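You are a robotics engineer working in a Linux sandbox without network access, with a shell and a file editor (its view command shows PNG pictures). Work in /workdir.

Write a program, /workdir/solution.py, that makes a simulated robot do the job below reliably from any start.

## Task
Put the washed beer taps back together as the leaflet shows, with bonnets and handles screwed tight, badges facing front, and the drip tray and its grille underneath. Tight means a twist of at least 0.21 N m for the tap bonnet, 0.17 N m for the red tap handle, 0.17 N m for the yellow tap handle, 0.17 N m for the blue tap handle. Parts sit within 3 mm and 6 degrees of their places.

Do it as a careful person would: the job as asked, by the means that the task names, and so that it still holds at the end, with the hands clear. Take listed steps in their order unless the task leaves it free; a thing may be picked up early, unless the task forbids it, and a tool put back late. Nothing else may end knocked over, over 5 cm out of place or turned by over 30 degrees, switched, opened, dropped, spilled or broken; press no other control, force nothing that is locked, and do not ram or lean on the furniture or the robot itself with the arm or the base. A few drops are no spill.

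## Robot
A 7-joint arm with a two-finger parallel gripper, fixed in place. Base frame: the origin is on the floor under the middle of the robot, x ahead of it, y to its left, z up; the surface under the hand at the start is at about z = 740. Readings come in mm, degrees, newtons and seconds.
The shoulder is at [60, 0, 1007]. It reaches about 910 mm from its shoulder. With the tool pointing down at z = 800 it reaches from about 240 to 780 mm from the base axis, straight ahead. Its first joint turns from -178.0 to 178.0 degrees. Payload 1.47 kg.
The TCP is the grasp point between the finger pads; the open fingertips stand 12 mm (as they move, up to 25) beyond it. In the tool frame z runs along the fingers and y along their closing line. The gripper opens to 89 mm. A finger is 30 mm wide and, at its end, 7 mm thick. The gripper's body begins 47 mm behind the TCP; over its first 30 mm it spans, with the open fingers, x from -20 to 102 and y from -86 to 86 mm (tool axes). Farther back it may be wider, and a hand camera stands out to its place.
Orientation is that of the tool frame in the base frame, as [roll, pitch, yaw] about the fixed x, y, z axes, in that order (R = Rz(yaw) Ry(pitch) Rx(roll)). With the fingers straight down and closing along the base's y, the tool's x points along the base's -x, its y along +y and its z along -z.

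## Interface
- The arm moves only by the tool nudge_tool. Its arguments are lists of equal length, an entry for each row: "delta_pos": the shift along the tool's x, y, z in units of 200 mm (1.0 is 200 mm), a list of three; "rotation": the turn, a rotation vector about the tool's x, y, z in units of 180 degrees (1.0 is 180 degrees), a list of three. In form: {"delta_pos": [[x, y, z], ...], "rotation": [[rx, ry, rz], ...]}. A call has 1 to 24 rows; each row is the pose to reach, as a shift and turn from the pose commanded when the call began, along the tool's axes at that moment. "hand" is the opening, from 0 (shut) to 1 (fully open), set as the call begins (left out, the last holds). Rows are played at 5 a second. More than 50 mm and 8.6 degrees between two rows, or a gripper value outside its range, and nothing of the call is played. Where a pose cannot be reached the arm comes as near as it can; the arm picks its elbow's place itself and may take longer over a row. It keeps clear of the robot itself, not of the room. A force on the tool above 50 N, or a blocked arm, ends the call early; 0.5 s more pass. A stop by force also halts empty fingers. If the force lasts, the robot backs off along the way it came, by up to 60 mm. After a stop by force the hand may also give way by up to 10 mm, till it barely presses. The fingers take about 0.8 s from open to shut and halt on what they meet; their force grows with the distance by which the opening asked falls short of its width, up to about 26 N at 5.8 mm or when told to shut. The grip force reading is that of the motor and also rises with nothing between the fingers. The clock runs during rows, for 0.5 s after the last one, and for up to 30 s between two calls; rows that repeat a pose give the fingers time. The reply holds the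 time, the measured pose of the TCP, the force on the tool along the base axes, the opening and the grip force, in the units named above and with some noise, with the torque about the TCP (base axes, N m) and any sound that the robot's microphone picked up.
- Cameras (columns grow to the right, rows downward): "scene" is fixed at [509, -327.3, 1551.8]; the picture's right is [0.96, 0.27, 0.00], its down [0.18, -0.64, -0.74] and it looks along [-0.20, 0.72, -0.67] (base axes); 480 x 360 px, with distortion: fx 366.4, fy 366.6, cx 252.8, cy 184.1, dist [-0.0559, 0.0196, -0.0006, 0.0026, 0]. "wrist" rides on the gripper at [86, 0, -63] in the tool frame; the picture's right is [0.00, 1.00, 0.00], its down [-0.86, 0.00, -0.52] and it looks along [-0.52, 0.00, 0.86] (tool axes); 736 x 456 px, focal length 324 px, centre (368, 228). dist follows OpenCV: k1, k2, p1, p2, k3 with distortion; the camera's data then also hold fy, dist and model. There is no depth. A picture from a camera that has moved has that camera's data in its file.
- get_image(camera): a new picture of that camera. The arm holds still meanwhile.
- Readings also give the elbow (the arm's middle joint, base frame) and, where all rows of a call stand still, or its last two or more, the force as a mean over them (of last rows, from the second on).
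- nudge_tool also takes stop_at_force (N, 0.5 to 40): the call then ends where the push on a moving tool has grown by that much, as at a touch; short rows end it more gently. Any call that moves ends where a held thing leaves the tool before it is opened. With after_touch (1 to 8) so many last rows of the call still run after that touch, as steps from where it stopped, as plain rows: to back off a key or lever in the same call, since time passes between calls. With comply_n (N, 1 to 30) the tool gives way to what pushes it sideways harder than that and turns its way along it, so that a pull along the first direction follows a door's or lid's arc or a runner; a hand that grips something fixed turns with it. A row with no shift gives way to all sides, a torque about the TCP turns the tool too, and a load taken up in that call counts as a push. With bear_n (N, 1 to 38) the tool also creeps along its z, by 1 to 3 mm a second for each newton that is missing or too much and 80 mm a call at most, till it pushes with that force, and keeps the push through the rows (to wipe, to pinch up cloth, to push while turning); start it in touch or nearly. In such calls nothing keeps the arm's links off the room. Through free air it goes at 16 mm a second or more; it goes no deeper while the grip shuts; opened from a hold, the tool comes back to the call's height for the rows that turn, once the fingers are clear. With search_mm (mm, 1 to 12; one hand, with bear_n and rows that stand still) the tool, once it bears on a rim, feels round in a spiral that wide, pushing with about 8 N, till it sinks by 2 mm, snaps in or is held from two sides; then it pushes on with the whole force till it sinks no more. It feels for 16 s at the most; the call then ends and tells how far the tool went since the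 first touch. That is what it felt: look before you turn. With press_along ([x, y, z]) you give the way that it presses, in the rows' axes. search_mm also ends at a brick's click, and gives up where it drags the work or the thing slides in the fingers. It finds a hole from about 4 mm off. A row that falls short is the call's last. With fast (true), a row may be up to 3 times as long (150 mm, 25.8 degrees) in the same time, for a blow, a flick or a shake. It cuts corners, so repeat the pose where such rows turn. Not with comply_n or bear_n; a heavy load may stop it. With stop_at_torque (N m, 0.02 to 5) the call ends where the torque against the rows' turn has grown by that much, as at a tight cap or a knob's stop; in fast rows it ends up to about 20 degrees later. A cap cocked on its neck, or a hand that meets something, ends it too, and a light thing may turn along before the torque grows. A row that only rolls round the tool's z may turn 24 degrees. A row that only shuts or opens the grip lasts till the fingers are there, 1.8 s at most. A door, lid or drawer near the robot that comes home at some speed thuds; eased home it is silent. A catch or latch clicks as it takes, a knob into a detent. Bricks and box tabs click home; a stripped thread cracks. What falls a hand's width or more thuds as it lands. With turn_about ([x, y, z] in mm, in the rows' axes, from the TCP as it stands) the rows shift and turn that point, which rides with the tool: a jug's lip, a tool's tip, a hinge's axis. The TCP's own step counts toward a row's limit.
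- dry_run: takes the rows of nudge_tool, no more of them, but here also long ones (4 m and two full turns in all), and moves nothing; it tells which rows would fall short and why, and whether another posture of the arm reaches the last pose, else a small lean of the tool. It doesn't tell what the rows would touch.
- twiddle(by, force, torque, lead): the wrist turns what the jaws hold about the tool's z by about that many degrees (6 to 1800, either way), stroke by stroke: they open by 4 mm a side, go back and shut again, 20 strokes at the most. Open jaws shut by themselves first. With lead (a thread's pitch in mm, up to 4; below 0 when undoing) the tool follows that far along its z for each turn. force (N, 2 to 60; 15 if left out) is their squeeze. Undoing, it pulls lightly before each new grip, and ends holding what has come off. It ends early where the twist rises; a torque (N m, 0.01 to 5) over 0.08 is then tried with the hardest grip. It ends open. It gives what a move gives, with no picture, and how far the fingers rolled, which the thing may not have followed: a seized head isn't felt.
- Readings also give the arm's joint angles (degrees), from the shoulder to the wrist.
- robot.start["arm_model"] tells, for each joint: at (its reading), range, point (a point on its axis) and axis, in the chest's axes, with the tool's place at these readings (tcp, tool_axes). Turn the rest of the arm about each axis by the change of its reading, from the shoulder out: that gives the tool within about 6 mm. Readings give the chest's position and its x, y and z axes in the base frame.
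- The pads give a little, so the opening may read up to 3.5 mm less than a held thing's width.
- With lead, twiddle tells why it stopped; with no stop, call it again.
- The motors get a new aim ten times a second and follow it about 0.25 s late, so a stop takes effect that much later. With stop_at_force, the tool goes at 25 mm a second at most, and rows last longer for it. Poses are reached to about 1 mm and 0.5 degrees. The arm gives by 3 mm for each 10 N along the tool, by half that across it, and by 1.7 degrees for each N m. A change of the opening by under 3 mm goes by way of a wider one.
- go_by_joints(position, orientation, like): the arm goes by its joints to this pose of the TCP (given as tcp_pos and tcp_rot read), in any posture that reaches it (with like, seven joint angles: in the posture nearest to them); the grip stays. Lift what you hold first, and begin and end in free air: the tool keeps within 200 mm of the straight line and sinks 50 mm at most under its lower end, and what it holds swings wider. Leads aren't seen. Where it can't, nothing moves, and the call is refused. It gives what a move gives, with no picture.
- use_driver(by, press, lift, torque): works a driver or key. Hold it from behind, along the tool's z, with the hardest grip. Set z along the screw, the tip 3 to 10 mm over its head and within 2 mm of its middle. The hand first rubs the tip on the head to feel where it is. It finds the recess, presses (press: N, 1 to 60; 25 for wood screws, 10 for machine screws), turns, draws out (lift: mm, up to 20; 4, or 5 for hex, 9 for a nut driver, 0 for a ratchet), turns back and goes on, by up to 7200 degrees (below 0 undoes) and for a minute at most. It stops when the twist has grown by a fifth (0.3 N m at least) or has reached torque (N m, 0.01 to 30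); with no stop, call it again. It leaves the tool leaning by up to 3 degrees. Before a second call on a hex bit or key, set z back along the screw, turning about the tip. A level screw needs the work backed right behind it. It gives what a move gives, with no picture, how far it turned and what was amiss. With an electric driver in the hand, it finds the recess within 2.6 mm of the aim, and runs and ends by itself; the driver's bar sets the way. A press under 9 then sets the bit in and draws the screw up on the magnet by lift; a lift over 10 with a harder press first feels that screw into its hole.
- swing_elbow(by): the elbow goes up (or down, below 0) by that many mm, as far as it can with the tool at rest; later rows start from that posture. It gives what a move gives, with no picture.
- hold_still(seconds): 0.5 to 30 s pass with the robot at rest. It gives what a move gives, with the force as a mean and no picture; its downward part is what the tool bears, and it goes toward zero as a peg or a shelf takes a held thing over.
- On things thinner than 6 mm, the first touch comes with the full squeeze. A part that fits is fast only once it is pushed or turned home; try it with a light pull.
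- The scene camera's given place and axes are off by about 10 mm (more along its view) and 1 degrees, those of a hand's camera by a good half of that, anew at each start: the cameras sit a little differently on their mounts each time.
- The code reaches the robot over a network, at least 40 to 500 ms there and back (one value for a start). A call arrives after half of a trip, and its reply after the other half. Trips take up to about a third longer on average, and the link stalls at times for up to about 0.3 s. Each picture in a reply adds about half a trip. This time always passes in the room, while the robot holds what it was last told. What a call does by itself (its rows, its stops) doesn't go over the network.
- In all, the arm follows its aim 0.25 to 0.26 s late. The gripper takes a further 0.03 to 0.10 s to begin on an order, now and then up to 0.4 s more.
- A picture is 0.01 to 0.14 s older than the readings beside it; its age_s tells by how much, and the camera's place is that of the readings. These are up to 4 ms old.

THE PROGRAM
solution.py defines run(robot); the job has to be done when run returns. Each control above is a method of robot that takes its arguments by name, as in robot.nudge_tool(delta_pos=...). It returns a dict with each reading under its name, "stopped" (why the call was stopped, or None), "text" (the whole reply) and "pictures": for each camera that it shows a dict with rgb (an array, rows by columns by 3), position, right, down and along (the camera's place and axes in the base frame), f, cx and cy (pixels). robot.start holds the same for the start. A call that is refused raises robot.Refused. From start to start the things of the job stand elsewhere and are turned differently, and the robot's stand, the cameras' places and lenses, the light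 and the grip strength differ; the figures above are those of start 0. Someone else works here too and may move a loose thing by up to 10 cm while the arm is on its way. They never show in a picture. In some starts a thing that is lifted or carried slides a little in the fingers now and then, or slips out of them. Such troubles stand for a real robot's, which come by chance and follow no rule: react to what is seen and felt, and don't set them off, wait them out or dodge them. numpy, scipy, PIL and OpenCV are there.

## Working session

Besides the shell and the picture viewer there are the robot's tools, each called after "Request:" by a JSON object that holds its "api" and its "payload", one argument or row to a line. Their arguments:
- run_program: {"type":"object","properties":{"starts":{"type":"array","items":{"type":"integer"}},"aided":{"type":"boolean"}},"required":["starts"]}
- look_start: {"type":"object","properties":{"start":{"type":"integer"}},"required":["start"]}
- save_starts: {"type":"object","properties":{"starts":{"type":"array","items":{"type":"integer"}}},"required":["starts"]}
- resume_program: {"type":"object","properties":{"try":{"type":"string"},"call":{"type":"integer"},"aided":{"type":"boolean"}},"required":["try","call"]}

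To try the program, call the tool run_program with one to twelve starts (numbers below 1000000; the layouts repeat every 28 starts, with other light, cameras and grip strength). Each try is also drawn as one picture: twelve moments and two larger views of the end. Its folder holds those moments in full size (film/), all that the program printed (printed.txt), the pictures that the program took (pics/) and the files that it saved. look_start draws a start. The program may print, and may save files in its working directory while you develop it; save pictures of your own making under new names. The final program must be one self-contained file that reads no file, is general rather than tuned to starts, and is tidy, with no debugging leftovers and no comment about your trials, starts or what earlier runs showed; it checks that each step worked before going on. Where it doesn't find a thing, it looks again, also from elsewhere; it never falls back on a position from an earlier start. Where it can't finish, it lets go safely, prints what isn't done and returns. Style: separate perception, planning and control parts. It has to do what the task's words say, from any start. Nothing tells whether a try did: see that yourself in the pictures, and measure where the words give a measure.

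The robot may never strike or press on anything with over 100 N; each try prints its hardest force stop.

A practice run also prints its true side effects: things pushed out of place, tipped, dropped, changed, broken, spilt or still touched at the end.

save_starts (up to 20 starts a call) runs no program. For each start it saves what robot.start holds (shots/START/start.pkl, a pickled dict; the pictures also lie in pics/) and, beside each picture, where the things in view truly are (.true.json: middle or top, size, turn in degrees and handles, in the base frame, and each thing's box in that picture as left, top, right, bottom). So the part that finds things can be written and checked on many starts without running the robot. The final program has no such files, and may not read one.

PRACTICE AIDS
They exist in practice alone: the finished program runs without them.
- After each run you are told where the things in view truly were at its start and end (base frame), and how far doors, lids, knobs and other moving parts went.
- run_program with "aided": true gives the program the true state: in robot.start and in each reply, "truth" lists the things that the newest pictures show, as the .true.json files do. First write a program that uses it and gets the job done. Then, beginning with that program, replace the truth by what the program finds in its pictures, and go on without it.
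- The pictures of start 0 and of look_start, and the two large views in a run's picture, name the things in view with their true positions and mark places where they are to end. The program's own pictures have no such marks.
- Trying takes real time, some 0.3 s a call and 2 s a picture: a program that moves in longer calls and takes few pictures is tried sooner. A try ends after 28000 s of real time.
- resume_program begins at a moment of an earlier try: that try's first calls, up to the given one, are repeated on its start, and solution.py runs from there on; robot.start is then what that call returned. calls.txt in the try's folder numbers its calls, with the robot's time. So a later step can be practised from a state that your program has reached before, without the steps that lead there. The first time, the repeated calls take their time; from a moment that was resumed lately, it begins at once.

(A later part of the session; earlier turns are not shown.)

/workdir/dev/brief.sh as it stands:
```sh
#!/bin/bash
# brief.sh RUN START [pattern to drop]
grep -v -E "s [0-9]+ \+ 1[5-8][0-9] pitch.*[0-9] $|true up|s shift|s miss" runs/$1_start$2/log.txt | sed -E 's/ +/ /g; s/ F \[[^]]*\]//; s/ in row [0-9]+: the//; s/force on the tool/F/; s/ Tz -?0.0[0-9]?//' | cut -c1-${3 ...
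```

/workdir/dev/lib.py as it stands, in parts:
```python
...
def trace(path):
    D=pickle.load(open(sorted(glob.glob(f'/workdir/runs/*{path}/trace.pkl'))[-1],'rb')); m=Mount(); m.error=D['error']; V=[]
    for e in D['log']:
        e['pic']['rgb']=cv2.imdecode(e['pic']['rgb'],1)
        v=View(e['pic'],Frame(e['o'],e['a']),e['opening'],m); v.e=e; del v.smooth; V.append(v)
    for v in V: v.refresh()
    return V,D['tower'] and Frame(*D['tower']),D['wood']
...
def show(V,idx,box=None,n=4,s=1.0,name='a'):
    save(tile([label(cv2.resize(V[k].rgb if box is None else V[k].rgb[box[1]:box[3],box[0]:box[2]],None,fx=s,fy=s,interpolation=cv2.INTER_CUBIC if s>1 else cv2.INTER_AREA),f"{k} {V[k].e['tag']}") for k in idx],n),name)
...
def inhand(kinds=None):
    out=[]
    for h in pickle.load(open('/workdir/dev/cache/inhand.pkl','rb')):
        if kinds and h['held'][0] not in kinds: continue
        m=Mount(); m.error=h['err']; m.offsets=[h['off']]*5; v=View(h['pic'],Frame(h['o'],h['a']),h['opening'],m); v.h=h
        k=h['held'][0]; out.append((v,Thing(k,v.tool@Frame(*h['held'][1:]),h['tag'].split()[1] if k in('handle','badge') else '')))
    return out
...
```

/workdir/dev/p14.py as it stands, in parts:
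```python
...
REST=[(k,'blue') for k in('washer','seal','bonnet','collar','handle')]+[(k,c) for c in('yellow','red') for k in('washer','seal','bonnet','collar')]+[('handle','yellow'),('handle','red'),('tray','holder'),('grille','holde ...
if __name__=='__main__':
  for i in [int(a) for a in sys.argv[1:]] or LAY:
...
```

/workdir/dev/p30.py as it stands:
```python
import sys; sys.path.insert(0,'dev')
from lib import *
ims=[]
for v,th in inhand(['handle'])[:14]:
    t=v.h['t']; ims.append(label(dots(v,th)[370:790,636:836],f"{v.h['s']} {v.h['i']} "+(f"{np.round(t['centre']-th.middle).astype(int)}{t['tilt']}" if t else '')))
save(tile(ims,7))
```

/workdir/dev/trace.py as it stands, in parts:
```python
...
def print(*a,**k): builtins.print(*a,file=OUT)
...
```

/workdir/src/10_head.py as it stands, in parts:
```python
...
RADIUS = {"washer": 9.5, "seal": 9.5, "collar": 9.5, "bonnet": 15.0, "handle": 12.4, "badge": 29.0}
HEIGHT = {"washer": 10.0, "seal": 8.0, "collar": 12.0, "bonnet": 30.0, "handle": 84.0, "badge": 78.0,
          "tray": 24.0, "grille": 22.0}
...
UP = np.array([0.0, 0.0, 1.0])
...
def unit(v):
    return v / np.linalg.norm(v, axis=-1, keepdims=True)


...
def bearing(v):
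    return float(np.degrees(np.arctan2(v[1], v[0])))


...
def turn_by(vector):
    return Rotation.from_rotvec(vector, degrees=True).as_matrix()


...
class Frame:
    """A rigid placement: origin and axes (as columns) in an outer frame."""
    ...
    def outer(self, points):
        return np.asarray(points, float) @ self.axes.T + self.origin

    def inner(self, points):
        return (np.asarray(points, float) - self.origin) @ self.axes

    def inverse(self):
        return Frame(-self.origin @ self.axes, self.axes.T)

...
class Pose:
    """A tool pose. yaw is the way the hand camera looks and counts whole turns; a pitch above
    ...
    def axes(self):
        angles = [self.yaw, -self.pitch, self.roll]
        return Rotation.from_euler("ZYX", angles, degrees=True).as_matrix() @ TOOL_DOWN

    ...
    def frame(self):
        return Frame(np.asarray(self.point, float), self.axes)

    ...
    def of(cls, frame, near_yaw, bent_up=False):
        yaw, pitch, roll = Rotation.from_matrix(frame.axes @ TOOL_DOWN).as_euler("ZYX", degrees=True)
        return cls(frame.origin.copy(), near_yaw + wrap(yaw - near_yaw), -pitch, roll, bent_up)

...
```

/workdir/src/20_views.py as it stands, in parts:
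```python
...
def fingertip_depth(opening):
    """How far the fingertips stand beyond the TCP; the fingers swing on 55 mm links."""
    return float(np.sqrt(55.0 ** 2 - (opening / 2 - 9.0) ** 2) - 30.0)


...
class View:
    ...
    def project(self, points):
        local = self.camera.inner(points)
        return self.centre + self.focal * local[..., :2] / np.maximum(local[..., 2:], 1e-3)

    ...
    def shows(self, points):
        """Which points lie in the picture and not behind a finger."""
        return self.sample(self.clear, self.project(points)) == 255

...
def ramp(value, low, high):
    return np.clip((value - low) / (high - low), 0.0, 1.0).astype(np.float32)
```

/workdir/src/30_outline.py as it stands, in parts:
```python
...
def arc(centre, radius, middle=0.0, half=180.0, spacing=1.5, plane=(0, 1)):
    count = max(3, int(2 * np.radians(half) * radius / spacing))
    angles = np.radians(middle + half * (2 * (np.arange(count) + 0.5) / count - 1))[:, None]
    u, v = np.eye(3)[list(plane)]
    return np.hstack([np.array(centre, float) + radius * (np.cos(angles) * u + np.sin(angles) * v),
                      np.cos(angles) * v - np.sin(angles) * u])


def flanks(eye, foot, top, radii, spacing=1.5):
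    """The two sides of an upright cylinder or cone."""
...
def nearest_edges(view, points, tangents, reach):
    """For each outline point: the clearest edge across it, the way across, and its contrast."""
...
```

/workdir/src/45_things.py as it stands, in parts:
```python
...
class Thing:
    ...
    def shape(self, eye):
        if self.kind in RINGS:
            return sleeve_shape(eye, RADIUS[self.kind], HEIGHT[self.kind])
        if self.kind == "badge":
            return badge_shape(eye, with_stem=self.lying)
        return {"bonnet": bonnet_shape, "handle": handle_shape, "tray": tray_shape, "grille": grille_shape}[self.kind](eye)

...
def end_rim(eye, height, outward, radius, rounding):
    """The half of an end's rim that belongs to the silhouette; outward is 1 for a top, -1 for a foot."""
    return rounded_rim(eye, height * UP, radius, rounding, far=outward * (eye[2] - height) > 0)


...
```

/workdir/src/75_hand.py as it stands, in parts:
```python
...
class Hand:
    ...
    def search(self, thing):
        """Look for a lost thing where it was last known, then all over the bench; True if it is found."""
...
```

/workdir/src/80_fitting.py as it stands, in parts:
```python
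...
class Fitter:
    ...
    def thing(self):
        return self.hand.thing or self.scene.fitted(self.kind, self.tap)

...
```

```bash
cd /workdir; for s in 029_start21 029_start124 029_start138 029_start121 030_start21 030_start135; do echo "=== $s"; head -1 runs/$s/log.txt >/dev/null; sed -E 's/ +/ /g; s/ in row [0-9]+: the//; s/force on the tool/F/; s/\[[0-9]+\] [0-9]+s //' runs/$s/log.txt | grep -E "^badge|entry|caught|end | h |spy" | awk '/^badge/{printf "\n%s", $0; next} /^ h /{sub(/ w .*/,""); printf " |%s", $0; next} /spy/{printf " |%s",$0; next} {sub(/ F \[.*Tz [-0-9.]*/,""); gsub(/[\[\]()]/,""); printf " |%s %s %s w%s", $1,$2,$3,$5}' | cut -c1-900; echo; done
```

```text
=== 029_start21

badge red |entry -135.0, 3 w57.7 | h -0.2 off [-0.1 1.6 -0.2] F [-0.2, -0.9, 5.2] Tz 0.0 |end -0.2 -135.0, ww | spy [([683.0, -271.0, 993.0], -135.0, 0)]
badge blue |entry -135.0, 1 w57.9 | h 13.4 off [ 0.2 3.4 13.4] F [-0.1, 0.8, 0.9] Tz 0.03 |caught -135.0, 2 w57.9 | h 13.4 off [ 0.1 3.4 13.4] F [0.1, 0.0, 0.6] Tz 0.02 |caught -135.0, 2 w57.9 | h -0.2 off [-0.1 0.5 -0.2] F [-1.3, -2.8, 4.0] Tz 0.01 |end -0.2 -136.0, ww | spy [([576.0, -379.0, 993.0], -135.0, 0)]
badge yellow |entry -136.0, 0 w58.2 | h -0.1 off [-0.5 -1.1 -0.1] F [3.7, -0.4, 3.1] Tz 0.05 |end -0.1 -135.0, ww | spy [([629.0, -326.0, 993.0], -135.0, 0)]

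=== 029_start124

badge red |entry -46.0, 0 w58.0 | h 0.2 off [ 0.4 -0.5 0.2] F [-0.1, -0.4, 3.3] Tz 0.0 |end 0.2 -45.0, ww | spy [([307.0, 577.0, 993.0], -45.0, 0)]
badge blue |entry -50.0, 1 w57.6 | h 11.0 off [ 0.7 -0.5 11. ] F [0.4, 0.4, 0.9] Tz -0.02 |caught -50.0, 0 w57.6 | h 10.9 off [ 0.9 -0.5 10.9] F [0.2, 0.6, 1.6] Tz 0.02 |caught -50.0, 1 w57.6 | h 10.8 off [ 0.9 -0.2 10.8] F [-0.2, 0.3, 0.8] Tz 0.01 |caught -50.0, 1 w57.6 | h 11.0 off [ 1.8 -0.4 11. ] F [0.3, 2.2, 0.9] Tz 0.06 |caught -49.0, 2 w57.2 | h 10.8 off [ 1.9 0.1 10.8] F [0.0, 2.0, 1.3] Tz -0.01 |caught -50.0, 2 w57.2 |end 10.1 -49.0, ww | spy [([415.0, 469.0, 993.0], -45.0, 0)]
badge yellow |entry -45.0, 0 w58.1 | h 0.2 off [-1.4 -0.1 0.2] F [0.2, 2.4, 3.1] Tz 0.04 |end 0.2 -45.0, ww | spy [([361.0, 523.0, 993.0], -45.0, 0)]

=== 029_start138

badge red |entry -90.0, 0 w58.1 | h 0.0 off [ 0.2 -0.5 0. ] F [0.0, -0.5, 4.0] Tz 0.0 |end 0.0 -90.0, ww | spy [([725.0, 241.0, 993.0], -90.0, 0)]
badge yellow |entry -91.0, 0 w57.6 | h 0.6 off [ 0.5 -0.4 0.6] F [-1.0, 0.0, 5.0] Tz 0.02 |end 0.6 -91.0, ww | spy [([725.0, 166.0, 993.0], -90.0, 0)]
badge blue |entry -87.0, 3 w57.6 | h 10.1 off [ 0.6 1.6 10.1] F [-1.2, 0.4, 1.1] Tz -0.05 |caught -87.0, 3 w57.6 | h 10.0 off [ 1.1 1.7 10. ] F [1.5, -0.2, 1.5] Tz 0.0 |caught -87.0, 3 w57.6 | h 10.1 off [ 1.1 1.5 10.1] F [0.4, 0.5, -0.1] Tz -0.06 |caught -87.0, 3 w57.6 | h 9.6 off [1.8 1.5 9.6] F [-0.5, 0.8, -0.2] Tz -0.08 |caught -87.0, 3 w57.6 | h 6.7 off [3. 1.8 6.7] F [-0.6, 0.9, -3.1] Tz -0.14 |caught -87.0, 5 w57.6 |end 6.7 -87.0, ww | spy [([725.0, 89.0, 993.0], -90.0, 0)]

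=== 029_start121

badge red |entry -90.0, 0 w58.1 | h 0.0 off [0. 0. 0.] F [-1.0, -1.7, 2.3] Tz -0.01 |end 0.0 -90.0, ww | spy [([725.0, 92.0, 993.0], -90.0, 0)]
badge blue |entry -90.0, 0 w58.1 | h -0.2 off [ 0.1 0. -0.2] F [0.0, 0.8, 2.3] Tz -0.02 |end -0.2 -90.0, ww | spy [([725.0, -60.0, 993.0], -90.0, 0)]
badge yellow |entry -90.0, 1 w57.7 | h -0.2 off [ 0.3 0.7 -0.2] F [-0.9, -0.8, 2.5] Tz 0.0 |end -0.2 -90.0, ww | spy [([725.0, 16.0, 993.0], -90.0, 0)]

=== 030_start21

badge red |entry -135.0, 0 w57.8 | h 0.2 off [ 0. -0.5 0.2] F [-0.1, -0.4, 2.0] Tz -0.02 |end 0.2 -135.0, ww | spy [([683.0, -272.0, 993.0], -135.0, 0)]
badge blue |entry -137.0, 0 w58.0 | h 0.2 off [-0. 0.3 0.2] F [-0.1, -1.1, 1.8] Tz 0.02 |end 0.2 -137.0, ww | spy [([576.0, -379.0, 993.0], -137.0, 0)]
badge yellow |entry -136.0, 0 w57.9 | h -0.1 off [-0.1 0.3 -0.1] F [0.4, -2.3, 3.6] Tz 0.02 |end -0.1 -136.0, ww | spy [([629.0, -325.0, 993.0], -135.0, 0)]

=== 030_start135

badge red |entry -135.0, 0 w58.0 | h -0.2 off [ 0.2 0.5 -0.2] F [-1.3, -0.3, 2.8] Tz 0.01 |end -0.2 -135.0, ww | spy [([613.0, -484.0, 993.0], -135.0, 0)]
badge blue |entry -135.0, 0 w58.0 | h -0.1 off [ 0.6 0.2 -0.1] F [-1.4, 1.1, 3.0] Tz 0.0 |end -0.1 -135.0, ww | spy [([505.0, -591.0, 993.0], -135.0, 0)]
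badge yellow |entry -135.0, 1 w58.1 | h 0.0 off [-0. 0.4 0. ] F [-0.6, -1.0, 2.6] Tz -0.02 |end 0.0 -135.0, ww | spy [([559.0, -537.0, 993.0], -135.0, 0)]
```

```bash
cd /workdir; python3 dev/p30.py
```

```text
(no output)
```

View /workdir/v/a.png

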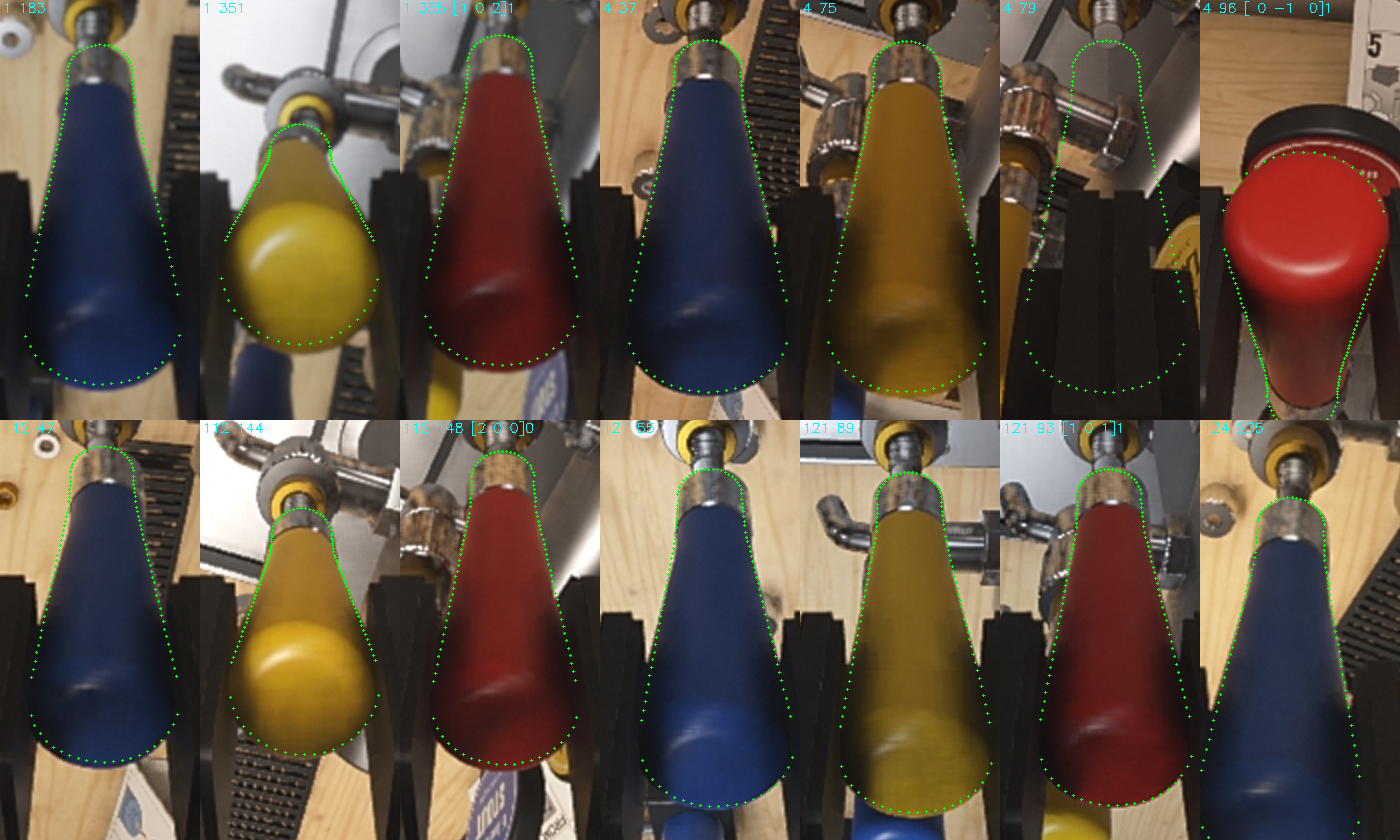

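```bash
cd /workdir; cat > dev/p32.py <<'EOF'
import sys; sys.path.insert(0,'dev')
from lib import *
np.set_printoptions(precision=1,suppress=True,floatmode='fixed',sign=' ')
def handle_shape(eye):
    radius, height = RADIUS["handle"], HEIGHT["handle"]
    return np.vstack([end_rim(eye, height - 4.5, 1, radius, 5.0), end_rim(eye, 0.8, -1, 8.6, 0.8), arc(16 * UP, 8.2, bearing(eye), 60.0, spacing=0.5),
                      flanks(eye, 18 * UP, (height - 8) * UP, (8.1, radius), spacing=3.0),
                      flanks(eye, 2 * UP, 15 * UP, (8.5, 8.5), spacing=3.0)])
import lib; lib.handle_shape=handle_shape
def backing(view,thing,tol):
    o=thing.shape(thing.frame.inner(view.eye)); p=thing.frame.outer(o[:,:3]); seen=view.shows(p)
    if seen.sum()<8: return 0.0
    p,t=p[seen],o[seen,3:]@thing.frame.axes.T
    e,across,c=nearest_edges(view,p,t,2*tol)
    gap=np.linalg.norm(e-view.project(p),axis=1)
    w=0.3+np.abs(across[:,1])
    return float(np.sum(w*ramp(c,2,14)*np.exp(-(gap/tol)**2))/w.sum())
def pads_of(view):
    tool = view.tool; closing = tool.axes[:, 1]; upward = unit(UP - closing[2] * closing)
    return Frame(tool.outer((fingertip_depth(view.opening) - 6) * UP), np.column_stack([np.cross(closing, upward), closing, upward]))
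if __name__=='__main__':
  for v,th in inhand(sys.argv[1:]):
    P=pads_of(v); t=v.h['t']
    S=np.arange(-2,min(HEIGHT[th.kind],21),1.0); A=np.arange(-18,19,3.0) if th.kind!='handle' else np.arange(-9,9.1,1.5)
    def at(s,a): return replace(th,frame=P@Frame(-s*UP,turn_by([0,a,0]))@P.inverse()@th.frame)
    G=np.array([[backing(v,at(s,a),2.0) for a in A] for s in S]); z=len(A)//2
    i=G[:,z].argmax(); k,j=np.unravel_index(G.argmax(),G.shape)
    print(f"{v.h['s']:>3} {v.h['i']:3} {th.kind:7s} p{Pose.of(v.tool,0).pitch:4.0f} w{v.opening:5.1f} nom {G[1:4,z].max():.2f} slide {S[i]:3.0f} {G[i,z]:.2f} both {S[k]:3.0f} {A[j]:5.1f} {G[k,j]:.2f}", ((t['centre']-th.middle)@P.axes,t['tilt']) if t else '')
EOF
python3 dev/p32.py handle bonnet badge | sed 's/array//' 
```

```text
  1  13 badge   p -30 w 57.5 nom 0.59 slide   0 0.59 both  -2  -3.0 0.74 (([-0.0,  0.0,  0.8]), 0)
  1  18 badge   p -30 w 57.7 nom 0.48 slide  -2 0.56 both  -2   0.0 0.56 (([ 0.9, -0.0,  0.9]), 2)
  1  96 badge   p -10 w 57.5 nom 0.10 slide  -2 0.32 both  -2  -6.0 0.35 (([ 0.4, -1.1,  2.5]), 4)
  1 174 bonnet  p  -0 w 29.4 nom 0.76 slide   0 0.76 both   0  -3.0 0.83 (([-0.5,  0.6,  1.3]), 0)
  1 183 handle  p   0 w 24.4 nom 0.64 slide  -1 0.64 both  -1   0.0 0.64 
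  1 213 bonnet  p  -0 w 28.6 nom 0.67 slide   0 0.67 both   1  -3.0 0.75 
  1 351 handle  p -24 w 24.8 nom 0.58 slide  -2 0.63 both  -1   4.5 0.69 
  1 355 handle  p  -0 w 25.0 nom 0.73 slide  -1 0.73 both  -1   0.0 0.73 (([ 0.8,  0.2,  1.9]), 1)
  4  12 badge   p -30 w 57.6 nom 0.60 slide   0 0.60 both  -2  -3.0 0.76 (([ 0.1, -1.0,  0.2]), 1)
  4  15 badge   p -30 w 57.9 nom 0.58 slide   0 0.58 both  -2  -3.0 0.74 (([-0.2, -0.0,  0.2]), 0)
  4  20 badge   p -20 w 58.0 nom 0.54 slide   0 0.54 both  -1  -3.0 0.83 (([ 0.2, -0.2,  0.3]), 0)
  4  29 bonnet  p   0 w 29.3 nom 0.73 slide   0 0.73 both   0  -3.0 0.88 
  4  37 handle  p   0 w 24.9 nom 0.79 slide   0 0.79 both   0   0.0 0.79 
  4  47 bonnet  p  -1 w 28.7 nom 0.71 slide   0 0.71 both   0  -3.0 0.77 
  4  67 bonnet  p  -0 w 29.5 nom 0.60 slide   0 0.60 both   1  -9.0 0.76 (([ 0.1, -0.2, -0.3]), 0)
  4  75 handle  p  -0 w 24.8 nom 0.76 slide  -1 0.76 both  -1   0.0 0.76 
  4  79 handle  p  -0 w  0.0 nom 0.08 slide  13 0.32 both  20   4.5 0.51 
  4  96 handle  p -73 w 24.8 nom 0.72 slide   0 0.72 both   0   0.0 0.72 (([-0.2,  0.7,  0.5]), 1)
 21  14 badge   p -30 w 58.1 nom 0.64 slide   0 0.64 both  -2  -3.0 0.78 (([ 0.8,  0.1, -0.2]), 0)
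 21 159 badge   p -30 w 57.6 nom 0.75 slide   1 0.75 both   1   0.0 0.75 (([-0.4, -0.4, -0.0]), 0)
112  13 badge   p -30 w 58.1 nom 0.75 slide   1 0.75 both   1   0.0 0.75 (([-0.1, -0.4, -0.0]), 0)
112  16 badge   p -30 w 57.9 nom 0.74 slide   1 0.74 both   1   0.0 0.74 (([ 0.3, -0.1,  0.3]), 0)
112  19 badge   p -30 w 58.0 nom 0.76 slide   1 0.76 both   1   0.0 0.76 (([-0.1, -0.2,  0.3]), 0)
112  39 bonnet  p   1 w 29.8 nom 0.68 slide  -1 0.68 both   0  -6.0 0.91 (([ 0.8, -0.7,  0.3]), 0)
112  47 handle  p   0 w 24.8 nom 0.63 slide  -1 0.63 both  -1  -1.5 0.72 
112 106 bonnet  p  -0 w 30.1 nom 0.76 slide   0 0.76 both   0  -3.0 0.85 
112 137 bonnet  p  -0 w 29.6 nom 0.90 slide  -1 0.90 both  -1   0.0 0.90 
112 144 handle  p -16 w 24.6 nom 0.79 slide   0 0.79 both   0   0.0 0.79 
112 148 handle  p   0 w 25.0 nom 0.78 slide  -1 0.78 both  -1   0.0 0.78 (([ 1.6,  0.1,  0.1]), 0)
121  12 badge   p -30 w 58.3 nom 0.55 slide   0 0.55 both  -2  -3.0 0.76 (([ 1.1, -0.6,  0.4]), 1)
121  15 badge   p -30 w 57.8 nom 0.68 slide  -1 0.68 both   1   3.0 0.72 (([ 0.5,  0.0,  0.4]), 0)
121  18 badge   p -20 w 57.5 nom 0.30 slide  -2 0.50 both  -2   0.0 0.50 (([ 1.4, -0.8,  0.8]), 4)
121  47 bonnet  p   0 w 28.7 nom 0.63 slide   0 0.63 both   0  -6.0 0.85 
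121  55 handle  p   0 w 25.2 nom 0.79 slide   0 0.79 both   0   0.0 0.79 
121  65 bonnet  p  -0 w 29.2 nom 0.68 slide   0 0.68 both   0  -6.0 0.78 
121  81 bonnet  p  -0 w 29.3 nom 0.64 slide   0 0.64 both   0  -6.0 0.74 (([ 0.8, -0.7,  0.1]), 0)
121  89 handle  p   0 w 24.6 nom 0.79 slide   0 0.79 both   0   0.0 0.79 
121  93 handle  p   0 w 24.7 nom 0.75 slide   0 0.75 both   0   0.0 0.75 (([ 0.3,  0.7,  0.7]), 1)
124  13 badge   p -30 w 57.3 nom 0.30 slide  -2 0.64 both  -2   0.0 0.64 (([-0.0, -1.1,  1.1]), 5)
124  38 badge   p -30 w 57.6 nom 0.43 slide  -2 0.45 both  -2   9.0 0.49 (([ 1.2, -0.1,  0.8]), 1)
124 217 badge   p -30 w 57.9 nom 0.53 slide  -2 0.58 both  -1  -3.0 0.69 (([-0.5, -0.0, -0.1]), 0)
124 226 bonnet  p  -0 w 30.0 nom 0.64 slide   0 0.64 both   1  -6.0 0.72 (([-0.7,  0.4, -0.5]), 0)
124 235 handle  p   0 w 24.9 nom 0.81 slide  -1 0.81 both  -1   0.0 0.81 
124 247 bonnet  p  -1 w 28.9 nom 0.80 slide   0 0.80 both   0  -3.0 0.88 
124 261 bonnet  p  -0 w 30.3 nom 0.71 slide   0 0.71 both   1  -9.0 0.84 (([ 0.6, -0.4, -0.3]), 0)
124 271 handle  p  -0 w 24.8 nom 0.75 slide  -1 0.75 both  -1   0.0 0.75 
124 280 handle  p  -0 w 24.3 nom 0.81 slide   0 0.81 both   0   0.0 0.81 (([ 0.3,  0.1, -0.0]), 0)
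130  12 badge   p -20 w 57.4 nom 0.48 slide  -2 0.50 both  -1  -3.0 0.76 (([ 0.0, -0.7,  0.9]), 1)
130  15 badge   p -20 w 57.9 nom 0.49 slide   0 0.49 both  -1  -3.0 0.77 (([ 1.0, -0.2,  0.3]), 0)
130  18 badge   p -20 w 57.7 nom 0.75 slide   0 0.75 both   0   0.0 0.75 (([-0.0,  0.3, -0.3]), 3)
130  96 bonnet  p  -0 w 29.1 nom 0.53 slide  -2 0.58 both   0  -9.0 0.82 
130 102 bonnet  p  -0 w 29.3 nom 0.67 slide   0 0.67 both   1  -9.0 0.88 
130 110 handle  p  -0 w 24.8 nom 0.78 slide   0 0.78 both   0   0.0 0.78 
130 272 bonnet  p   0 w 29.9 nom 0.61 slide  -2 0.67 both   0  -9.0 0.77 
130 285 bonnet  p  -0 w 30.1 nom 0.51 slide  -2 0.51 both   1 -15.0 0.74 (([ 1.1, -0.5,  0.7]), 0)
130 302 handle  p  -0 w 24.6 nom 0.70 slide  -1 0.70 both  -1   0.0 0.70 
130 306 handle  p   0 w 24.9 nom 0.76 slide   0 0.76 both   0   0.0 0.76 (([ 0.5,  0.6,  0.2]), 0)
135  12 badge   p -20 w 57.4 nom 0.26 slide  -2 0.55 both  -2   0.0 0.55 (([ 0.0,  1.4,  2.0]), 5)
135  58 badge   p -20 w 58.1 nom 0.49 slide   0 0.49 both  -1  -3.0 0.86 (([ 0.0,  0.2,  0.5]), 0)
135  61 badge   p -20 w 58.0 nom 0.59 slide  -2 0.62 both  -1  -3.0 0.83 (([ 0.0, -0.3, -0.2]), 1)
135  70 bonnet  p  -8 w 30.0 nom 0.66 slide   0 0.66 both   0  -3.0 0.80 (([ 0.6,  0.1, -0.1]), 0)
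135  78 handle  p -16 w 25.1 nom 0.70 slide  -1 0.70 both   0   6.0 0.73 
135  92 bonnet  p -16 w 30.1 nom 0.64 slide  -1 0.64 both   0  -3.0 0.77 
135 120 bonnet  p -24 w 29.4 nom 0.85 slide   0 0.85 both   0   0.0 0.85 (([ 0.7, -0.4,  0.3]), 0)
135 127 handle  p -16 w 25.0 nom 0.81 slide  -1 0.81 both  -1   0.0 0.81 
135 131 handle  p -16 w 24.4 nom 0.78 slide  -1 0.78 both  -1   0.0 0.78 (([ 0.5, -0.2,  0.4]), 1)
```

```bash
cd /workdir; python3 dev/p32.py washer seal collar tray grille | sed 's/array//' 
```

```text
  1 101 washer  p   0 w 18.9 nom 0.78 slide   0 0.78 both   0  -6.0 0.90 (([-0.9,  0.0,  1.0]), 0)
  1 106 seal    p   0 w 19.2 nom 0.81 slide  -1 0.81 both  -2   6.0 0.85 (([-1.1,  0.2,  1.9]), 5)
  1 179 collar  p  -0 w 18.7 nom 0.85 slide   0 0.85 both   0  -6.0 0.90 (([-1.1,  0.1,  1.5]), 1)
  1 187 washer  p   0 w 18.4 nom 0.85 slide   0 0.85 both   0  -3.0 0.88 (([-0.2,  0.2,  0.9]), 0)
  1 190 seal    p  -0 w 18.3 nom 0.82 slide  -1 0.82 both  -1   0.0 0.82 (([-1.3,  0.3,  3.0]), 2)
  1 217 collar  p   0 w 18.8 nom 0.69 slide  -1 0.69 both  -1   6.0 0.79 (([-0.6, -0.6,  1.0]), 0)
  1 223 washer  p -40 w 18.5 nom 0.44 slide  -2 0.56 both  -2  -3.0 0.91 (([ 1.1, -0.4,  1.9]), 2)
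  1 286 collar  p -40 w 18.2 nom 0.43 slide   6 0.79 both   3   3.0 0.87 (([-1.5,  0.2,  1.7]), 1)
  1 436 tray    p   0 w  2.7 nom 0.52 slide   1 0.52 both   1   0.0 0.52 (([ 0.9,  0.2,  0.3]), 1)
  1 440 grille  p -60 w  4.9 nom 0.93 slide   0 0.93 both   0   0.0 0.93 (([-0.5,  0.0,  0.3]), 1)
  4  23 washer  p  -0 w 18.3 nom 0.96 slide   0 0.96 both   0   3.0 0.96 (([-0.8, -0.3, -0.1]), 0)
  4  26 seal    p   0 w 18.3 nom 0.77 slide  -1 0.77 both  -2   6.0 0.81 (([-0.3, -0.0,  1.5]), 3)
  4  34 collar  p  -0 w 18.1 nom 0.75 slide   0 0.75 both  -1   6.0 0.88 (([ 0.1,  0.2,  0.4]), 0)
  4  41 washer  p  -0 w 18.4 nom 0.87 slide   0 0.87 both   0   0.0 0.87 (([-0.1, -0.0,  0.2]), 0)
  4  44 seal    p   0 w 18.9 nom 0.75 slide   0 0.75 both  -1   3.0 0.94 (([-0.5, -0.4,  0.4]), 0)
  4  52 collar  p   0 w 18.1 nom 0.91 slide   0 0.91 both   0   3.0 0.94 (([-0.2,  0.6,  0.2]), 0)
  4  58 washer  p -48 w 18.8 nom 0.85 slide   0 0.85 both   0   0.0 0.85 (([-0.2, -0.4, -0.3]), 0)
  4  63 seal    p -10 w 18.4 nom 0.35 slide  -2 0.87 both   2 -18.0 0.87 (([ 0.5,  0.2,  1.2]), 2)
  4  72 collar  p   0 w 18.0 nom 0.65 slide  -1 0.65 both   0  15.0 0.79 (([-0.7, -0.0,  0.4]), 0)
  4 106 tray    p   0 w  2.7 nom 0.56 slide   1 0.56 both   1   0.0 0.56 (([ 0.9,  0.2, -0.5]), 1)
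  4 121 grille  p -60 w  5.2 nom 0.80 slide  10 0.82 both  13  12.0 0.88 (([-0.9,  1.1, -0.3]), 1)
112  24 washer  p  -0 w 19.0 nom 0.94 slide   0 0.94 both   0   3.0 0.94 (([-0.1,  0.1,  0.4]), 0)
112  27 seal    p   0 w 18.4 nom 0.63 slide  -2 0.76 both  -2   6.0 0.90 (([ 0.8,  0.4,  0.4]), 3)
112  44 collar  p  -0 w 18.0 nom 0.89 slide   0 0.89 both   0  -3.0 0.92 (([-0.0, -0.0,  1.1]), 0)
112 100 washer  p   0 w 18.9 nom 0.82 slide   0 0.82 both   0  -3.0 0.86 (([-0.1, -0.4,  0.2]), 0)
112 103 seal    p -20 w 19.1 nom 0.86 slide   0 0.86 both   1  -3.0 0.89 (([-0.2,  0.5,  1.4]), 2)
112 111 collar  p  -0 w  0.0 nom 0.00 slide  -2 0.00 both  -2 -18.0 0.00 
112 118 collar  p  -0 w 18.9 nom 0.74 slide   0 0.74 both   0   6.0 0.84 (([-0.1,  0.2,  0.2]), 0)
112 121 washer  p -48 w 18.2 nom 0.73 slide  -2 0.74 both   3   6.0 0.92 (([-0.5,  0.5,  0.3]), 2)
112 127 seal    p -30 w 18.5 nom 0.90 slide  -1 0.90 both   1  -3.0 0.91 (([-0.3, -0.1,  0.5]), 1)
112 141 collar  p   0 w 17.7 nom 0.82 slide   0 0.82 both  -1   6.0 0.98 (([ 0.2,  0.2,  0.1]), 0)
112 160 tray    p  -0 w  2.9 nom 0.63 slide   1 0.63 both   1   0.0 0.63 (([-0.5, -0.2,  0.0]), 1)
112 163 grille  p -60 w  5.2 nom 0.92 slide  -1 0.92 both  -1   0.0 0.92 (([-0.9,  0.2,  0.5]), 0)
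121  41 washer  p  -0 w 18.3 nom 0.79 slide  -1 0.79 both  -1   3.0 0.90 (([ 0.4, -0.3, -0.1]), 1)
121  44 seal    p   0 w 18.9 nom 0.85 slide  -1 0.85 both  -1   3.0 0.92 (([ 0.1,  0.2,  0.5]), 2)
121  52 collar  p   0 w 19.0 nom 0.93 slide   0 0.93 both   0   0.0 0.93 (([-0.1, -0.1,  0.2]), 0)
121  59 washer  p   0 w 18.9 nom 0.82 slide  -1 0.82 both  -2   6.0 0.85 (([ 0.2, -0.5,  0.2]), 0)
121  62 seal    p   0 w 18.6 nom 0.88 slide  -1 0.88 both  -1   3.0 0.90 (([ 0.6,  0.4,  0.8]), 1)
121  70 collar  p   0 w 18.7 nom 0.94 slide   0 0.94 both   0   0.0 0.94 (([ 0.5, -0.4, -0.3]), 0)
121  73 washer  p -20 w 18.3 nom 0.92 slide   0 0.92 both   1  -3.0 0.94 (([ 0.4, -0.2,  0.1]), 0)
121  76 seal    p   0 w 18.2 nom 0.42 slide  -2 0.73 both  -2   3.0 0.78 (([ 1.3, -0.0,  0.7]), 3)
121  86 collar  p  -0 w 18.3 nom 0.79 slide  -1 0.79 both  -1   3.0 0.90 (([ 0.7, -0.1,  0.5]), 0)
121 126 tray    p  -0 w  2.8 nom 0.70 slide   1 0.70 both   1   0.0 0.70 (([ 0.1,  0.0, -0.9]), 1)
121 129 grille  p -60 w  5.3 nom 0.13 slide  10 0.75 both  -1  -9.0 0.97 (([ 0.6, -0.9, -6.6]), 5)
124 220 washer  p  -0 w 18.5 nom 0.92 slide   0 0.92 both   0   0.0 0.92 (([-0.2, -0.9, -0.3]), 0)
124 223 seal    p  -0 w 18.8 nom 0.72 slide  -1 0.72 both  -1   3.0 0.81 (([-1.1, -0.3,  0.2]), 1)
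124 232 collar  p  -0 w 18.9 nom 0.90 slide   0 0.90 both   0   3.0 0.96 (([-0.7,  0.0, -0.0]), 0)
124 239 washer  p  -0 w 18.7 nom 0.97 slide   0 0.97 both   0   0.0 0.97 (([-1.0, -0.1, -0.2]), 0)
124 244 seal    p -10 w 19.0 nom 0.86 slide  -1 0.86 both  -1   0.0 0.86 (([-0.2,  0.3,  0.4]), 5)
124 252 collar  p  -0 w 18.1 nom 0.85 slide  -1 0.85 both  -1   3.0 0.93 (([-0.7, -0.4, -0.1]), 0)
124 255 washer  p  -0 w 18.4 nom 0.79 slide   0 0.79 both   1 -12.0 0.83 (([-0.7, -0.0,  0.2]), 0)
124 266 collar  p  -0 w 18.8 nom 0.89 slide   0 0.89 both   0  -3.0 0.93 (([-1.0,  0.1,  0.1]), 0)
124 383 tray    p  -0 w  2.8 nom 0.60 slide   1 0.60 both   1   0.0 0.60 (([ 0.0, -0.1, -1.2]), 0)
124 386 grille  p -60 w  5.4 nom 0.97 slide   0 0.97 both   4   3.0 0.98 (([-1.4, -0.2, -0.3]), 1)
130  26 washer  p   0 w 18.5 nom 0.84 slide   0 0.84 both   0   0.0 0.84 (([-0.2, -0.3,  0.6]), 1)
130  31 seal    p   0 w 18.5 nom 0.81 slide  -1 0.81 both  -1   3.0 0.89 (([ 0.4,  0.0,  0.5]), 4)
130 107 collar  p   0 w 18.7 nom 0.79 slide   0 0.79 both  -1   6.0 0.85 (([-0.5, -0.0,  0.8]), 1)
130 258 washer  p  -0 w 18.5 nom 0.99 slide   0 0.99 both   0   0.0 0.99 (([-0.7, -0.1,  1.0]), 0)
130 261 seal    p   0 w 18.5 nom 0.52 slide  -2 0.54 both  -2   3.0 0.66 (([ 0.6, -0.4,  0.8]), 1)
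130 276 collar  p  -0 w 18.0 nom 0.80 slide   0 0.80 both  -1   6.0 0.86 (([-0.2,  0.4,  0.1]), 0)
130 279 washer  p  -0 w 18.9 nom 0.91 slide  -1 0.91 both  -1   3.0 0.98 (([ 0.7, -0.2,  1.2]), 0)
130 282 seal    p   0 w 18.1 nom 0.33 slide   6 0.41 both  -2 -15.0 0.67 (([-0.3,  0.3,  3.5]), 1)
130 298 collar  p -20 w 18.7 nom 0.57 slide  11 0.63 both  11   0.0 0.63 (([-5.8,  0.2,  0.5]), 0)
130 311 tray    p   0 w  2.8 nom 0.65 slide   1 0.65 both   1   0.0 0.65 (([ 4.0,  0.3, -0.2]), 1)
130 322 grille  p -55 w  4.9 nom 0.91 slide   2 0.92 both   6   3.0 0.95 (([ 0.9,  0.3, -0.3]), 0)
135  64 washer  p -10 w 18.8 nom 0.85 slide   0 0.85 both   3 -12.0 0.89 (([-0.2, -0.1,  0.5]), 0)
135  67 seal    p -10 w 18.5 nom 0.93 slide  -1 0.93 both   0  -3.0 0.95 (([-0.3,  0.1,  1.7]), 3)
135  75 collar  p -10 w 17.8 nom 0.93 slide   0 0.93 both   1  -6.0 0.95 (([ 0.0, -0.3, -0.1]), 0)
135  85 washer  p -10 w 18.8 nom 0.89 slide   0 0.89 both   1  -6.0 0.98 (([-0.7, -0.5,  0.7]), 0)
135  88 seal    p -10 w 18.5 nom 0.88 slide  -1 0.88 both  -2   6.0 0.96 (([-0.7, -0.3,  1.0]), 4)
135  97 collar  p -10 w 17.9 nom 0.88 slide  -1 0.88 both   2 -15.0 0.95 (([ 0.5, -0.1,  0.8]), 0)
135 105 washer  p -10 w 18.1 nom 0.86 slide  -1 0.86 both   2  -9.0 0.89 (([ 0.4,  0.4, -0.1]), 0)
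135 114 seal    p -20 w 18.8 nom 0.88 slide  -1 0.88 both   1  -6.0 0.95 (([ 0.2,  0.1,  0.4]), 2)
135 124 collar  p -58 w 18.1 nom 0.87 slide   2 0.88 both   2   0.0 0.88 (([-0.4, -0.3, -0.1]), 0)
135 141 tray    p   0 w  2.9 nom 0.57 slide   1 0.57 both   1   0.0 0.57 (([ 1.3,  0.1, -0.2]), 1)
135 145 grille  p -60 w  5.0 nom 0.77 slide  10 0.86 both  17  15.0 0.89 (([-1.1,  0.7, -0.2]), 0)
```

```bash
cd /workdir; b(){ dev/brief.sh 028 $1 130 | grep -v -E "in hand off|in fingers|inspect|true up" | sed -E 's/ w [0-9.]+ [0-9.]+//; s/ q \[[^]]*\]//; s/array//g'; }; b 130 | awk '/\[(21|29[0-9]|30[0-9]|31[0-9]|32[0-9])\]|\[(7[0-9]|8[0-9]|9[0-9])\]/||/identify|novel/' | grep -v "+ " | awk '/catches/{c++; if(c>3) next} !/catches/{c=0} {print}' | head -70
```

```text
 [21] 167s holds [-262.7 -265.1 5. ] axis [0. 0. 1.] yaw -150 pitch 0 
 [21] 168s TROUBLE it slipped out of the fingers at [-261.3 -265.5 56.3] held thing left th
 identify [-262.9 -265.3 0. ] [-262.9 -264.3 6. ] [-0. -0.5 0.9] 0.74
 [82] 475s TROUBLE it does not keep still at [-165.4 -240.4 184. ] 
 [96] 549s holds [ -96.1 -210.5 15. ] axis [0. 0. 1.] yaw -140 pitch 0 
 [98] 560s catches at 25.8 off [-0.3 -0. 25.8] F
 [98] 563s catches at 25.8 off [ 1.6 -0.2 25.8] F 
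 [98] 565s catches at 24.4 off [ 0.6 1.9 24.4] F 
 [98] 591s bonnet rests at 26.6 off [ 3. -1.3] F 
 [98] 591s TROUBLE it does not go in at [-70.5 -81.3 267. ] F 
 identify [-263.2 -265.3 0. ] [-262.9 -264.5 6.2] [-0.1 -0.5 0.9] 0.72
 identify [-263.1 -265.3 0. ] [-263.2 -265.2 4.3] [ 0. -0.1 1. ] 0.82
 [298] 1885s holds [ 77.4 -132.3 6. ] axis [0. 0. 1.] yaw -100 pitch -20 
 [300] 1900s collar rests at 15.7 off [-0.3 -2.1] F 
 [302] 1914s holds [-88.6 186.7 56. ] axis [0. 0. 1.] yaw -90 pitch 0 
 [303] 1922s handle rests at -0.6 off [0.2 1.1] 
 [304] 1971s twist 0.31 
 [306] 1985s holds [-163.6 192.7 56. ] axis [0. 0. 1.] yaw -90 pitch 0 
 [307] 1992s handle rests at -0.2 off [-0.3 0.8] 
 [308] 2051s twist 0.17 
 [311] 2067s holds [-212.4 -42. 12. ] axis [0. 0. 1.] yaw -92 pitch 0 
 [313] 2076s tray rests at -2.4 off [ 0.5 -0.3] 
 [313] 2079s TROUBLE there is no clear way at [-177.5 1. 86.5] 
 [314] 2079s TROUBLE there is no clear way at [-177.5 1. 86.5] 
 [315] 2079s TROUBLE there is no clear way at [-177.5 1. 86.5] 
 [316] 2079s TROUBLE there is no clear way at [-177.5 1. 86.5] 
 [317] 2079s TROUBLE there is no clear way at [-177.5 1. 86.5] 
 [318] 2079s TROUBLE there is no clear way at [-177.5 1. 86.5] 
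 [319] 2079s TROUBLE there is no clear way at [-177.5 1. 86.5] 
 [320] 2079s TROUBLE there is no clear way at [-177.5 1. 86.5] 
 [322] 2184s holds [ 47.3 -288.7 11. ] axis [0. 0. 1.] yaw -182 pitch -55 
 [325] 2200s grille end at 5.2 F 
 [325] 2203s catches at 5.4 off [ 1.3 -1. 5.4] F 
 [325] 2206s catches at 5.3 off [ 0.9 -0.3 5.3] F 
 [325] 2209s catches at 5.3 off [0.2 1.7 5.3] F 
 [325] 2242s grille rests at 4.4 off [ 2.8 -1.6] F 
 [325] 2243s TROUBLE it does not go in at [-145.9 83.9 53.3] 
 [326] 2250s grille end at 4.0 F 
 [326] 2252s catches at 3.9 off [ 0.8 -1.6 3.9] F 
 [326] 2255s catches at 4.1 off [ 2.2 -0.5 4.1] F 
 [326] 2258s catches at 4.1 off [-0. 1.7 4.1] F 
 [326] 2288s grille rests at 4.2 off [ 3.5 -1.9] F 
 [326] 2289s TROUBLE it does not go in at [-145.3 83.8 52.9] 
 [327] 2296s grille end at 3.8 F 
 [327] 2298s catches at 3.8 off [-0.1 -1.8 3.8] F 
 [327] 2301s catches at 4.0 off [ 2. -0.4 4. ] F 
 [327] 2304s catches at 3.9 off [0.5 1.5 3.9] F 
 [327] 2334s grille rests at 4.0 off [ 3.5 -1.5] F 
 [327] 2335s TROUBLE it does not go in at [-145.4 84.1 52.8] 
 [328] 2342s grille end at 3.7 F 
 [328] 2345s catches at 3.9 off [ 0.2 -1.6 3.9] F 
 [328] 2348s catches at 3.9 off [ 2.3 -1. 3.9] F 
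 [328] 2350s catches at 3.8 off [-0.1 2.6 3.8] F 
 [328] 2378s grille rests at 3.7 off [ 3.4 -1.3] F 
 [328] 2379s TROUBLE it does not go in at [-145.4 84.2 52.7] 
 [329] 2386s grille end at 4.2 F 
 [329] 2389s catches at 3.8 off [ 0.7 -1.4 3.8] F 
 [329] 2392s catches at 4.1 off [ 1.6 -0.1 4.1] F 
 [329] 2395s catches at 4.0 off [-0.1 0.7 4. ] F 
 [329] 2424s grille rests at 3.9 off [ 3.4 -1.6] F 
 [329] 2425s TROUBLE it does not go in at [-145.8 84. 52.7] 
```

```bash
cd /workdir; cat > dev/p33.py <<'EOF'
import re,sys,glob,numpy as np,collections
S=collections.defaultdict(list)
for f in glob.glob(f'runs/{sys.argv[1]}_*/log.txt'):
    k=None;first=False
    for l in open(f):
        m=re.match(r'(\w+) (\w+) cpu',l)
        if m: k=m[1]
        m=re.search(r'\[(\d+)\] \d+s shift \[(.*?)\] turn \[(.*?)\]',l)
        if m: S[k].append((np.hypot(*[float(x) for x in m[2].split()][:2]),abs(float(m[3].split()[2])),f.split('start')[1][:-8]+'/'+m[1]))
for k,v in S.items():
    print(k,len(v),'median %.1f'%np.median([x[0] for x in v]),' '.join(f"{a:.1f}"+(f"({b:.0f}°)" if b>1.5 else '')+f"@{c}" for a,b,c in v if a>1.3 or b>1.5)[:420])
EOF
python3 dev/p33.py 028; cat > /tmp/s.py <<'EOF'
import sys; sys.path.insert(0,'dev')
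from lib import *
V,T,w=trace('028_start130')
show(V,[57,61,95,96,297,298,312,325],box=(218,80,518,380),n=4,s=1.0)
EOF
python3 /tmp/s.py
```

```text
badge 91 median 0.2 1.7@1/13 0.3(2°)@1/44 1.6@1/96 1.3(3°)@124/26 1.9@124/183 1.4@124/217 0.9(2°)@21/99 1.4@21/181 1.3@130/18
washer 54 median 0.3 1.4@130/179
seal 28 median 0.4 1.5@124/244
bonnet 45 median 0.6 1.6@1/110 1.6@124/226 1.4@135/70 2.9(80°)@130/101
collar 31 median 0.4 5.0@130/297 1.8@112/141
handle 23 median 1.0 1.7@121/89 1.6@1/351 1.5@124/271 1.6@130/302 1.5@4/75
tray 58 median 0.1 2.4@124/337 3.3@130/310
grille 17 median 0.7 1.5@1/440 2.6@4/134 3.1@4/140 1.8@4/141
```

View /workdir/v/a.png

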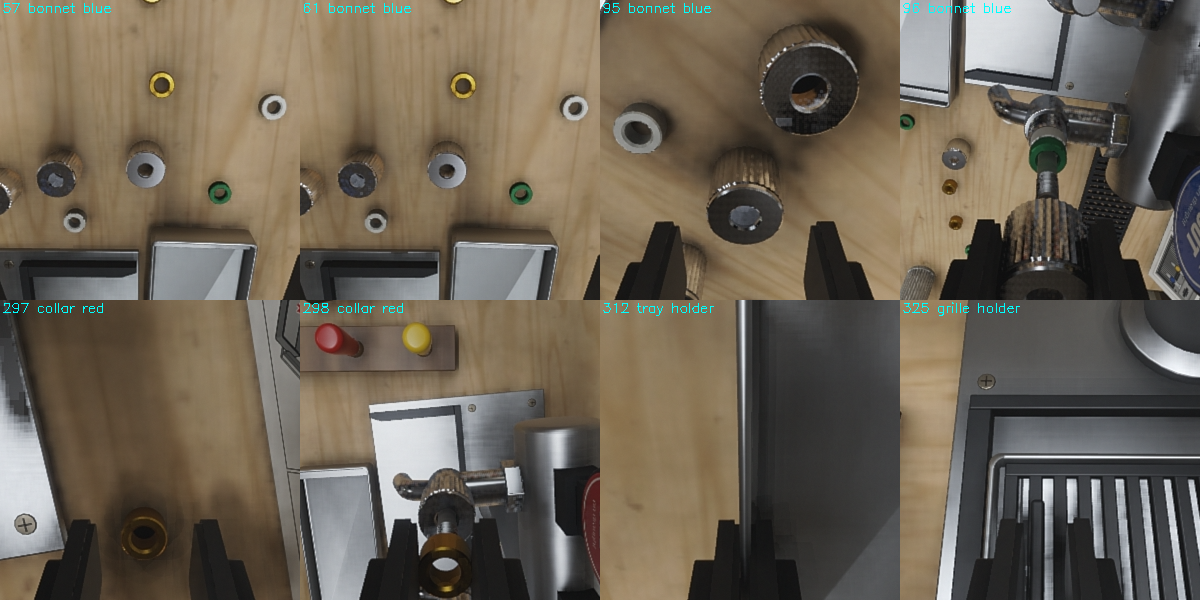

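```bash
cd /workdir; for s in 1 4 112 121 124 135; do echo "== $s"; dev/brief.sh 028 $s 120 | awk '/^tray holder/{p=1} p' | grep -v -E "in fingers|true up|cpu|identify" | sed -E 's/ w [0-9.]+ [0-9.]+//; s/ q \[[^]]*\]//; s/array//g; s/axis \[[^]]*\]//; s/\[[0-9]+\] [0-9]+s//' | awk '/catches/{c++; if(c>2) next} !/catches/{c=0} {printf "%s |",$0}' | cut -c1-900; echo; done; grep -o "drip [a-z]* middle \[[^]]*\], turned [-0-9.]*" runs/028_start121/printed.txt | head
```

```text
== 1
  TROUBLE it does not keep still at [-227. -23.6 181.1]  |  TROUBLE it does not keep still at [-227.8 -23.7 181.7]  |  TROUBLE it does not keep still at [-227.3 -23.5 179.6]  |  holds [-238.2 -4.1 12. ]  yaw -96 pitch 0  | in hand off [-0.9 0.2 -0.3] tilt 1 | in hand off [ 0.1 -0.1 -21.1] tilt 1 |  tray rests at -5.5 off [ 0.2 -2. ]  |  pushed [-167.3 -1.3 34.1] F |  tray [ 0.2 -1.2 0. ] 0.1 0.55  |  holds [ 29.6 -301.7 11. ]  yaw -180 pitch -60  | in hand off [0.5 0. 0.3] tilt 1 |  grille end at 3.7 F  |  catches at 2.9 off [ 0.1 -0.1 2.9] F  |  catches at 3.2 off [ 0.9 -0.6 3.2] F  |  grille rests at 2.6 off [ 0.7 -1.3] F  |  TROUBLE it does not go in at [-126.6 85.7 52. ]  |  grille end at 2.3 F  |  grille end at 2.5 F  |  grille rests at 2.4 off [-0.1 -2. ] F  |  grille end at 2.2 F  |  grille end at 2.4 F  |  END  |

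== 4
 SOUND 1101s out of reach, approached as far as the arm can: row 18 (row 18: joint 5, 7 at its end (1 is at the shoulder |  TROUBLE a move ended 118 mm short: out of reach at [-218.2 44.9 252.7]  |  holds [-241.6 -4.1 12. ]  yaw -88 pitch 0  | SOUND 1118s out of reach, approached as far as the arm can: row 3 (row 3: joint 6, 7 at its end (1 is at the shoulder); |  TROUBLE a move ended 60 mm short: out of reach at [-237.6 -6.1 69.7]  | in hand off [-0.9 0.2 0.5] tilt 1 | in hand off [-0.9 0.1 0.8] tilt 0 | SOUND 1150s out of reach, approached as far as the arm can: row 10 (row 10: joint 6, 7 at its end (1 is at the shoulder |  TROUBLE a move ended 17 mm short: out of reach at [-141.7 -340.5 177.6]  | SOUND 1164s out of reach, approached as far as the arm can: row 9 (row 9: joint 6, 7 at its end (1 is at the shoulder); |  TROUBLE a move ended 20 mm short: out of reach at [-141.9 -343.9 177

== 112
  holds [-249.4 -3.2 12. ]  yaw -86 pitch 0  | in hand off [ 0.5 -0.2 -0. ] tilt 1 |  tray rests at 0.1 off [0. 0.4] F  |  pushed [-167.8 0.5 36.6] F |  tray [-0.9 -1.6 0. ] 0.0 0.56  |  holds [ -12.6 -292.6 11. ]  yaw -176 pitch -60  | in hand off [0.9 0.2 0.6] tilt 0 | in hand off [ 8.1 0.2 -4.2] tilt 0 |  grille end at 2.8 F  |  catches at 3.1 off [-0.5 0.8 3.1] F  |  catches at 2.9 off [ 1.7 -0.3 2.9] F  |  grille rests at 1.9 off [-1.2 4.5] F  |  grille end at 1.5 F  |  grille end at 1.6 F  |  END  |

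== 121
  TROUBLE it does not keep still at [-261.9 -62.3 181.5]  |  holds [-266.6 -43.5 12. ]  yaw -92 pitch 0  | in hand off [-0.1 0. 0.9] tilt 1 |  tray rests at 0.2 off [-0.7 0.5] F  |  pushed [-167.9 -0.4 35.8] F |  tray [-1.1 1.1 0. ] 0.1 0.58  |  holds [ 60.4 -246.3 11. ]  yaw -184 pitch -60  | in hand off [-6. -0.9 2.7] tilt 5 | in hand off [ 1.2 -0.8 -0.4] tilt 2 | in hand off [ 5.1 -0.3 -0.8] tilt 1 |  grille end at 1.1 F  |  grille end at 1.3 F  |  END  |

== 124
  TROUBLE it does not keep still at [-214.1 -27.5 181.6]  |  TROUBLE it does not keep still at [-214.8 -27.2 180.8]  |  TROUBLE it is no longer where it was at [-212.8 -25.5 180.9]  |  found [-227.8 -12.5 12. ]   |  TROUBLE it does not keep still at [-214.8 -27.3 179.7]  |  holds [-226.7 -11.8 12. ]  yaw -99 pitch 0  | in hand off [-0. -0.1 1.2] tilt 0 |  tray rests at 0.3 off [0.2 0.3] F  |  pushed [-167.3 0.7 36.2] F |  tray [-0.6 0.1 0. ] 0.1 0.59  |  holds [ 48.3 -299.4 11. ]  yaw -196 pitch -60  | in hand off [ 0.5 -0.2 1.4] tilt 1 |  grille end at 1.0 F  |  grille end at 1.0 F  |  END  |

== 135
  holds [-233.4 4.6 12. ]  yaw -99 pitch 0  | in hand off [-1.3 0.1 0.2] tilt 1 | in hand off [ -1.4 -0.2 -20.5] tilt 1 |  tray rests at -2.8 off [ 0.7 -0.2]  |  pushed [-168. 1.4 36.5] F |  tray [-1. 0.7 0. ] -0.0 0.65  |  holds [ 40.2 -299.9 11. ]  yaw -179 pitch -60  | in hand off [0.4 0.7 1.1] tilt 0 |  grille end at 1.3 F  |  grille end at 1.3 F  |  END  |
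```

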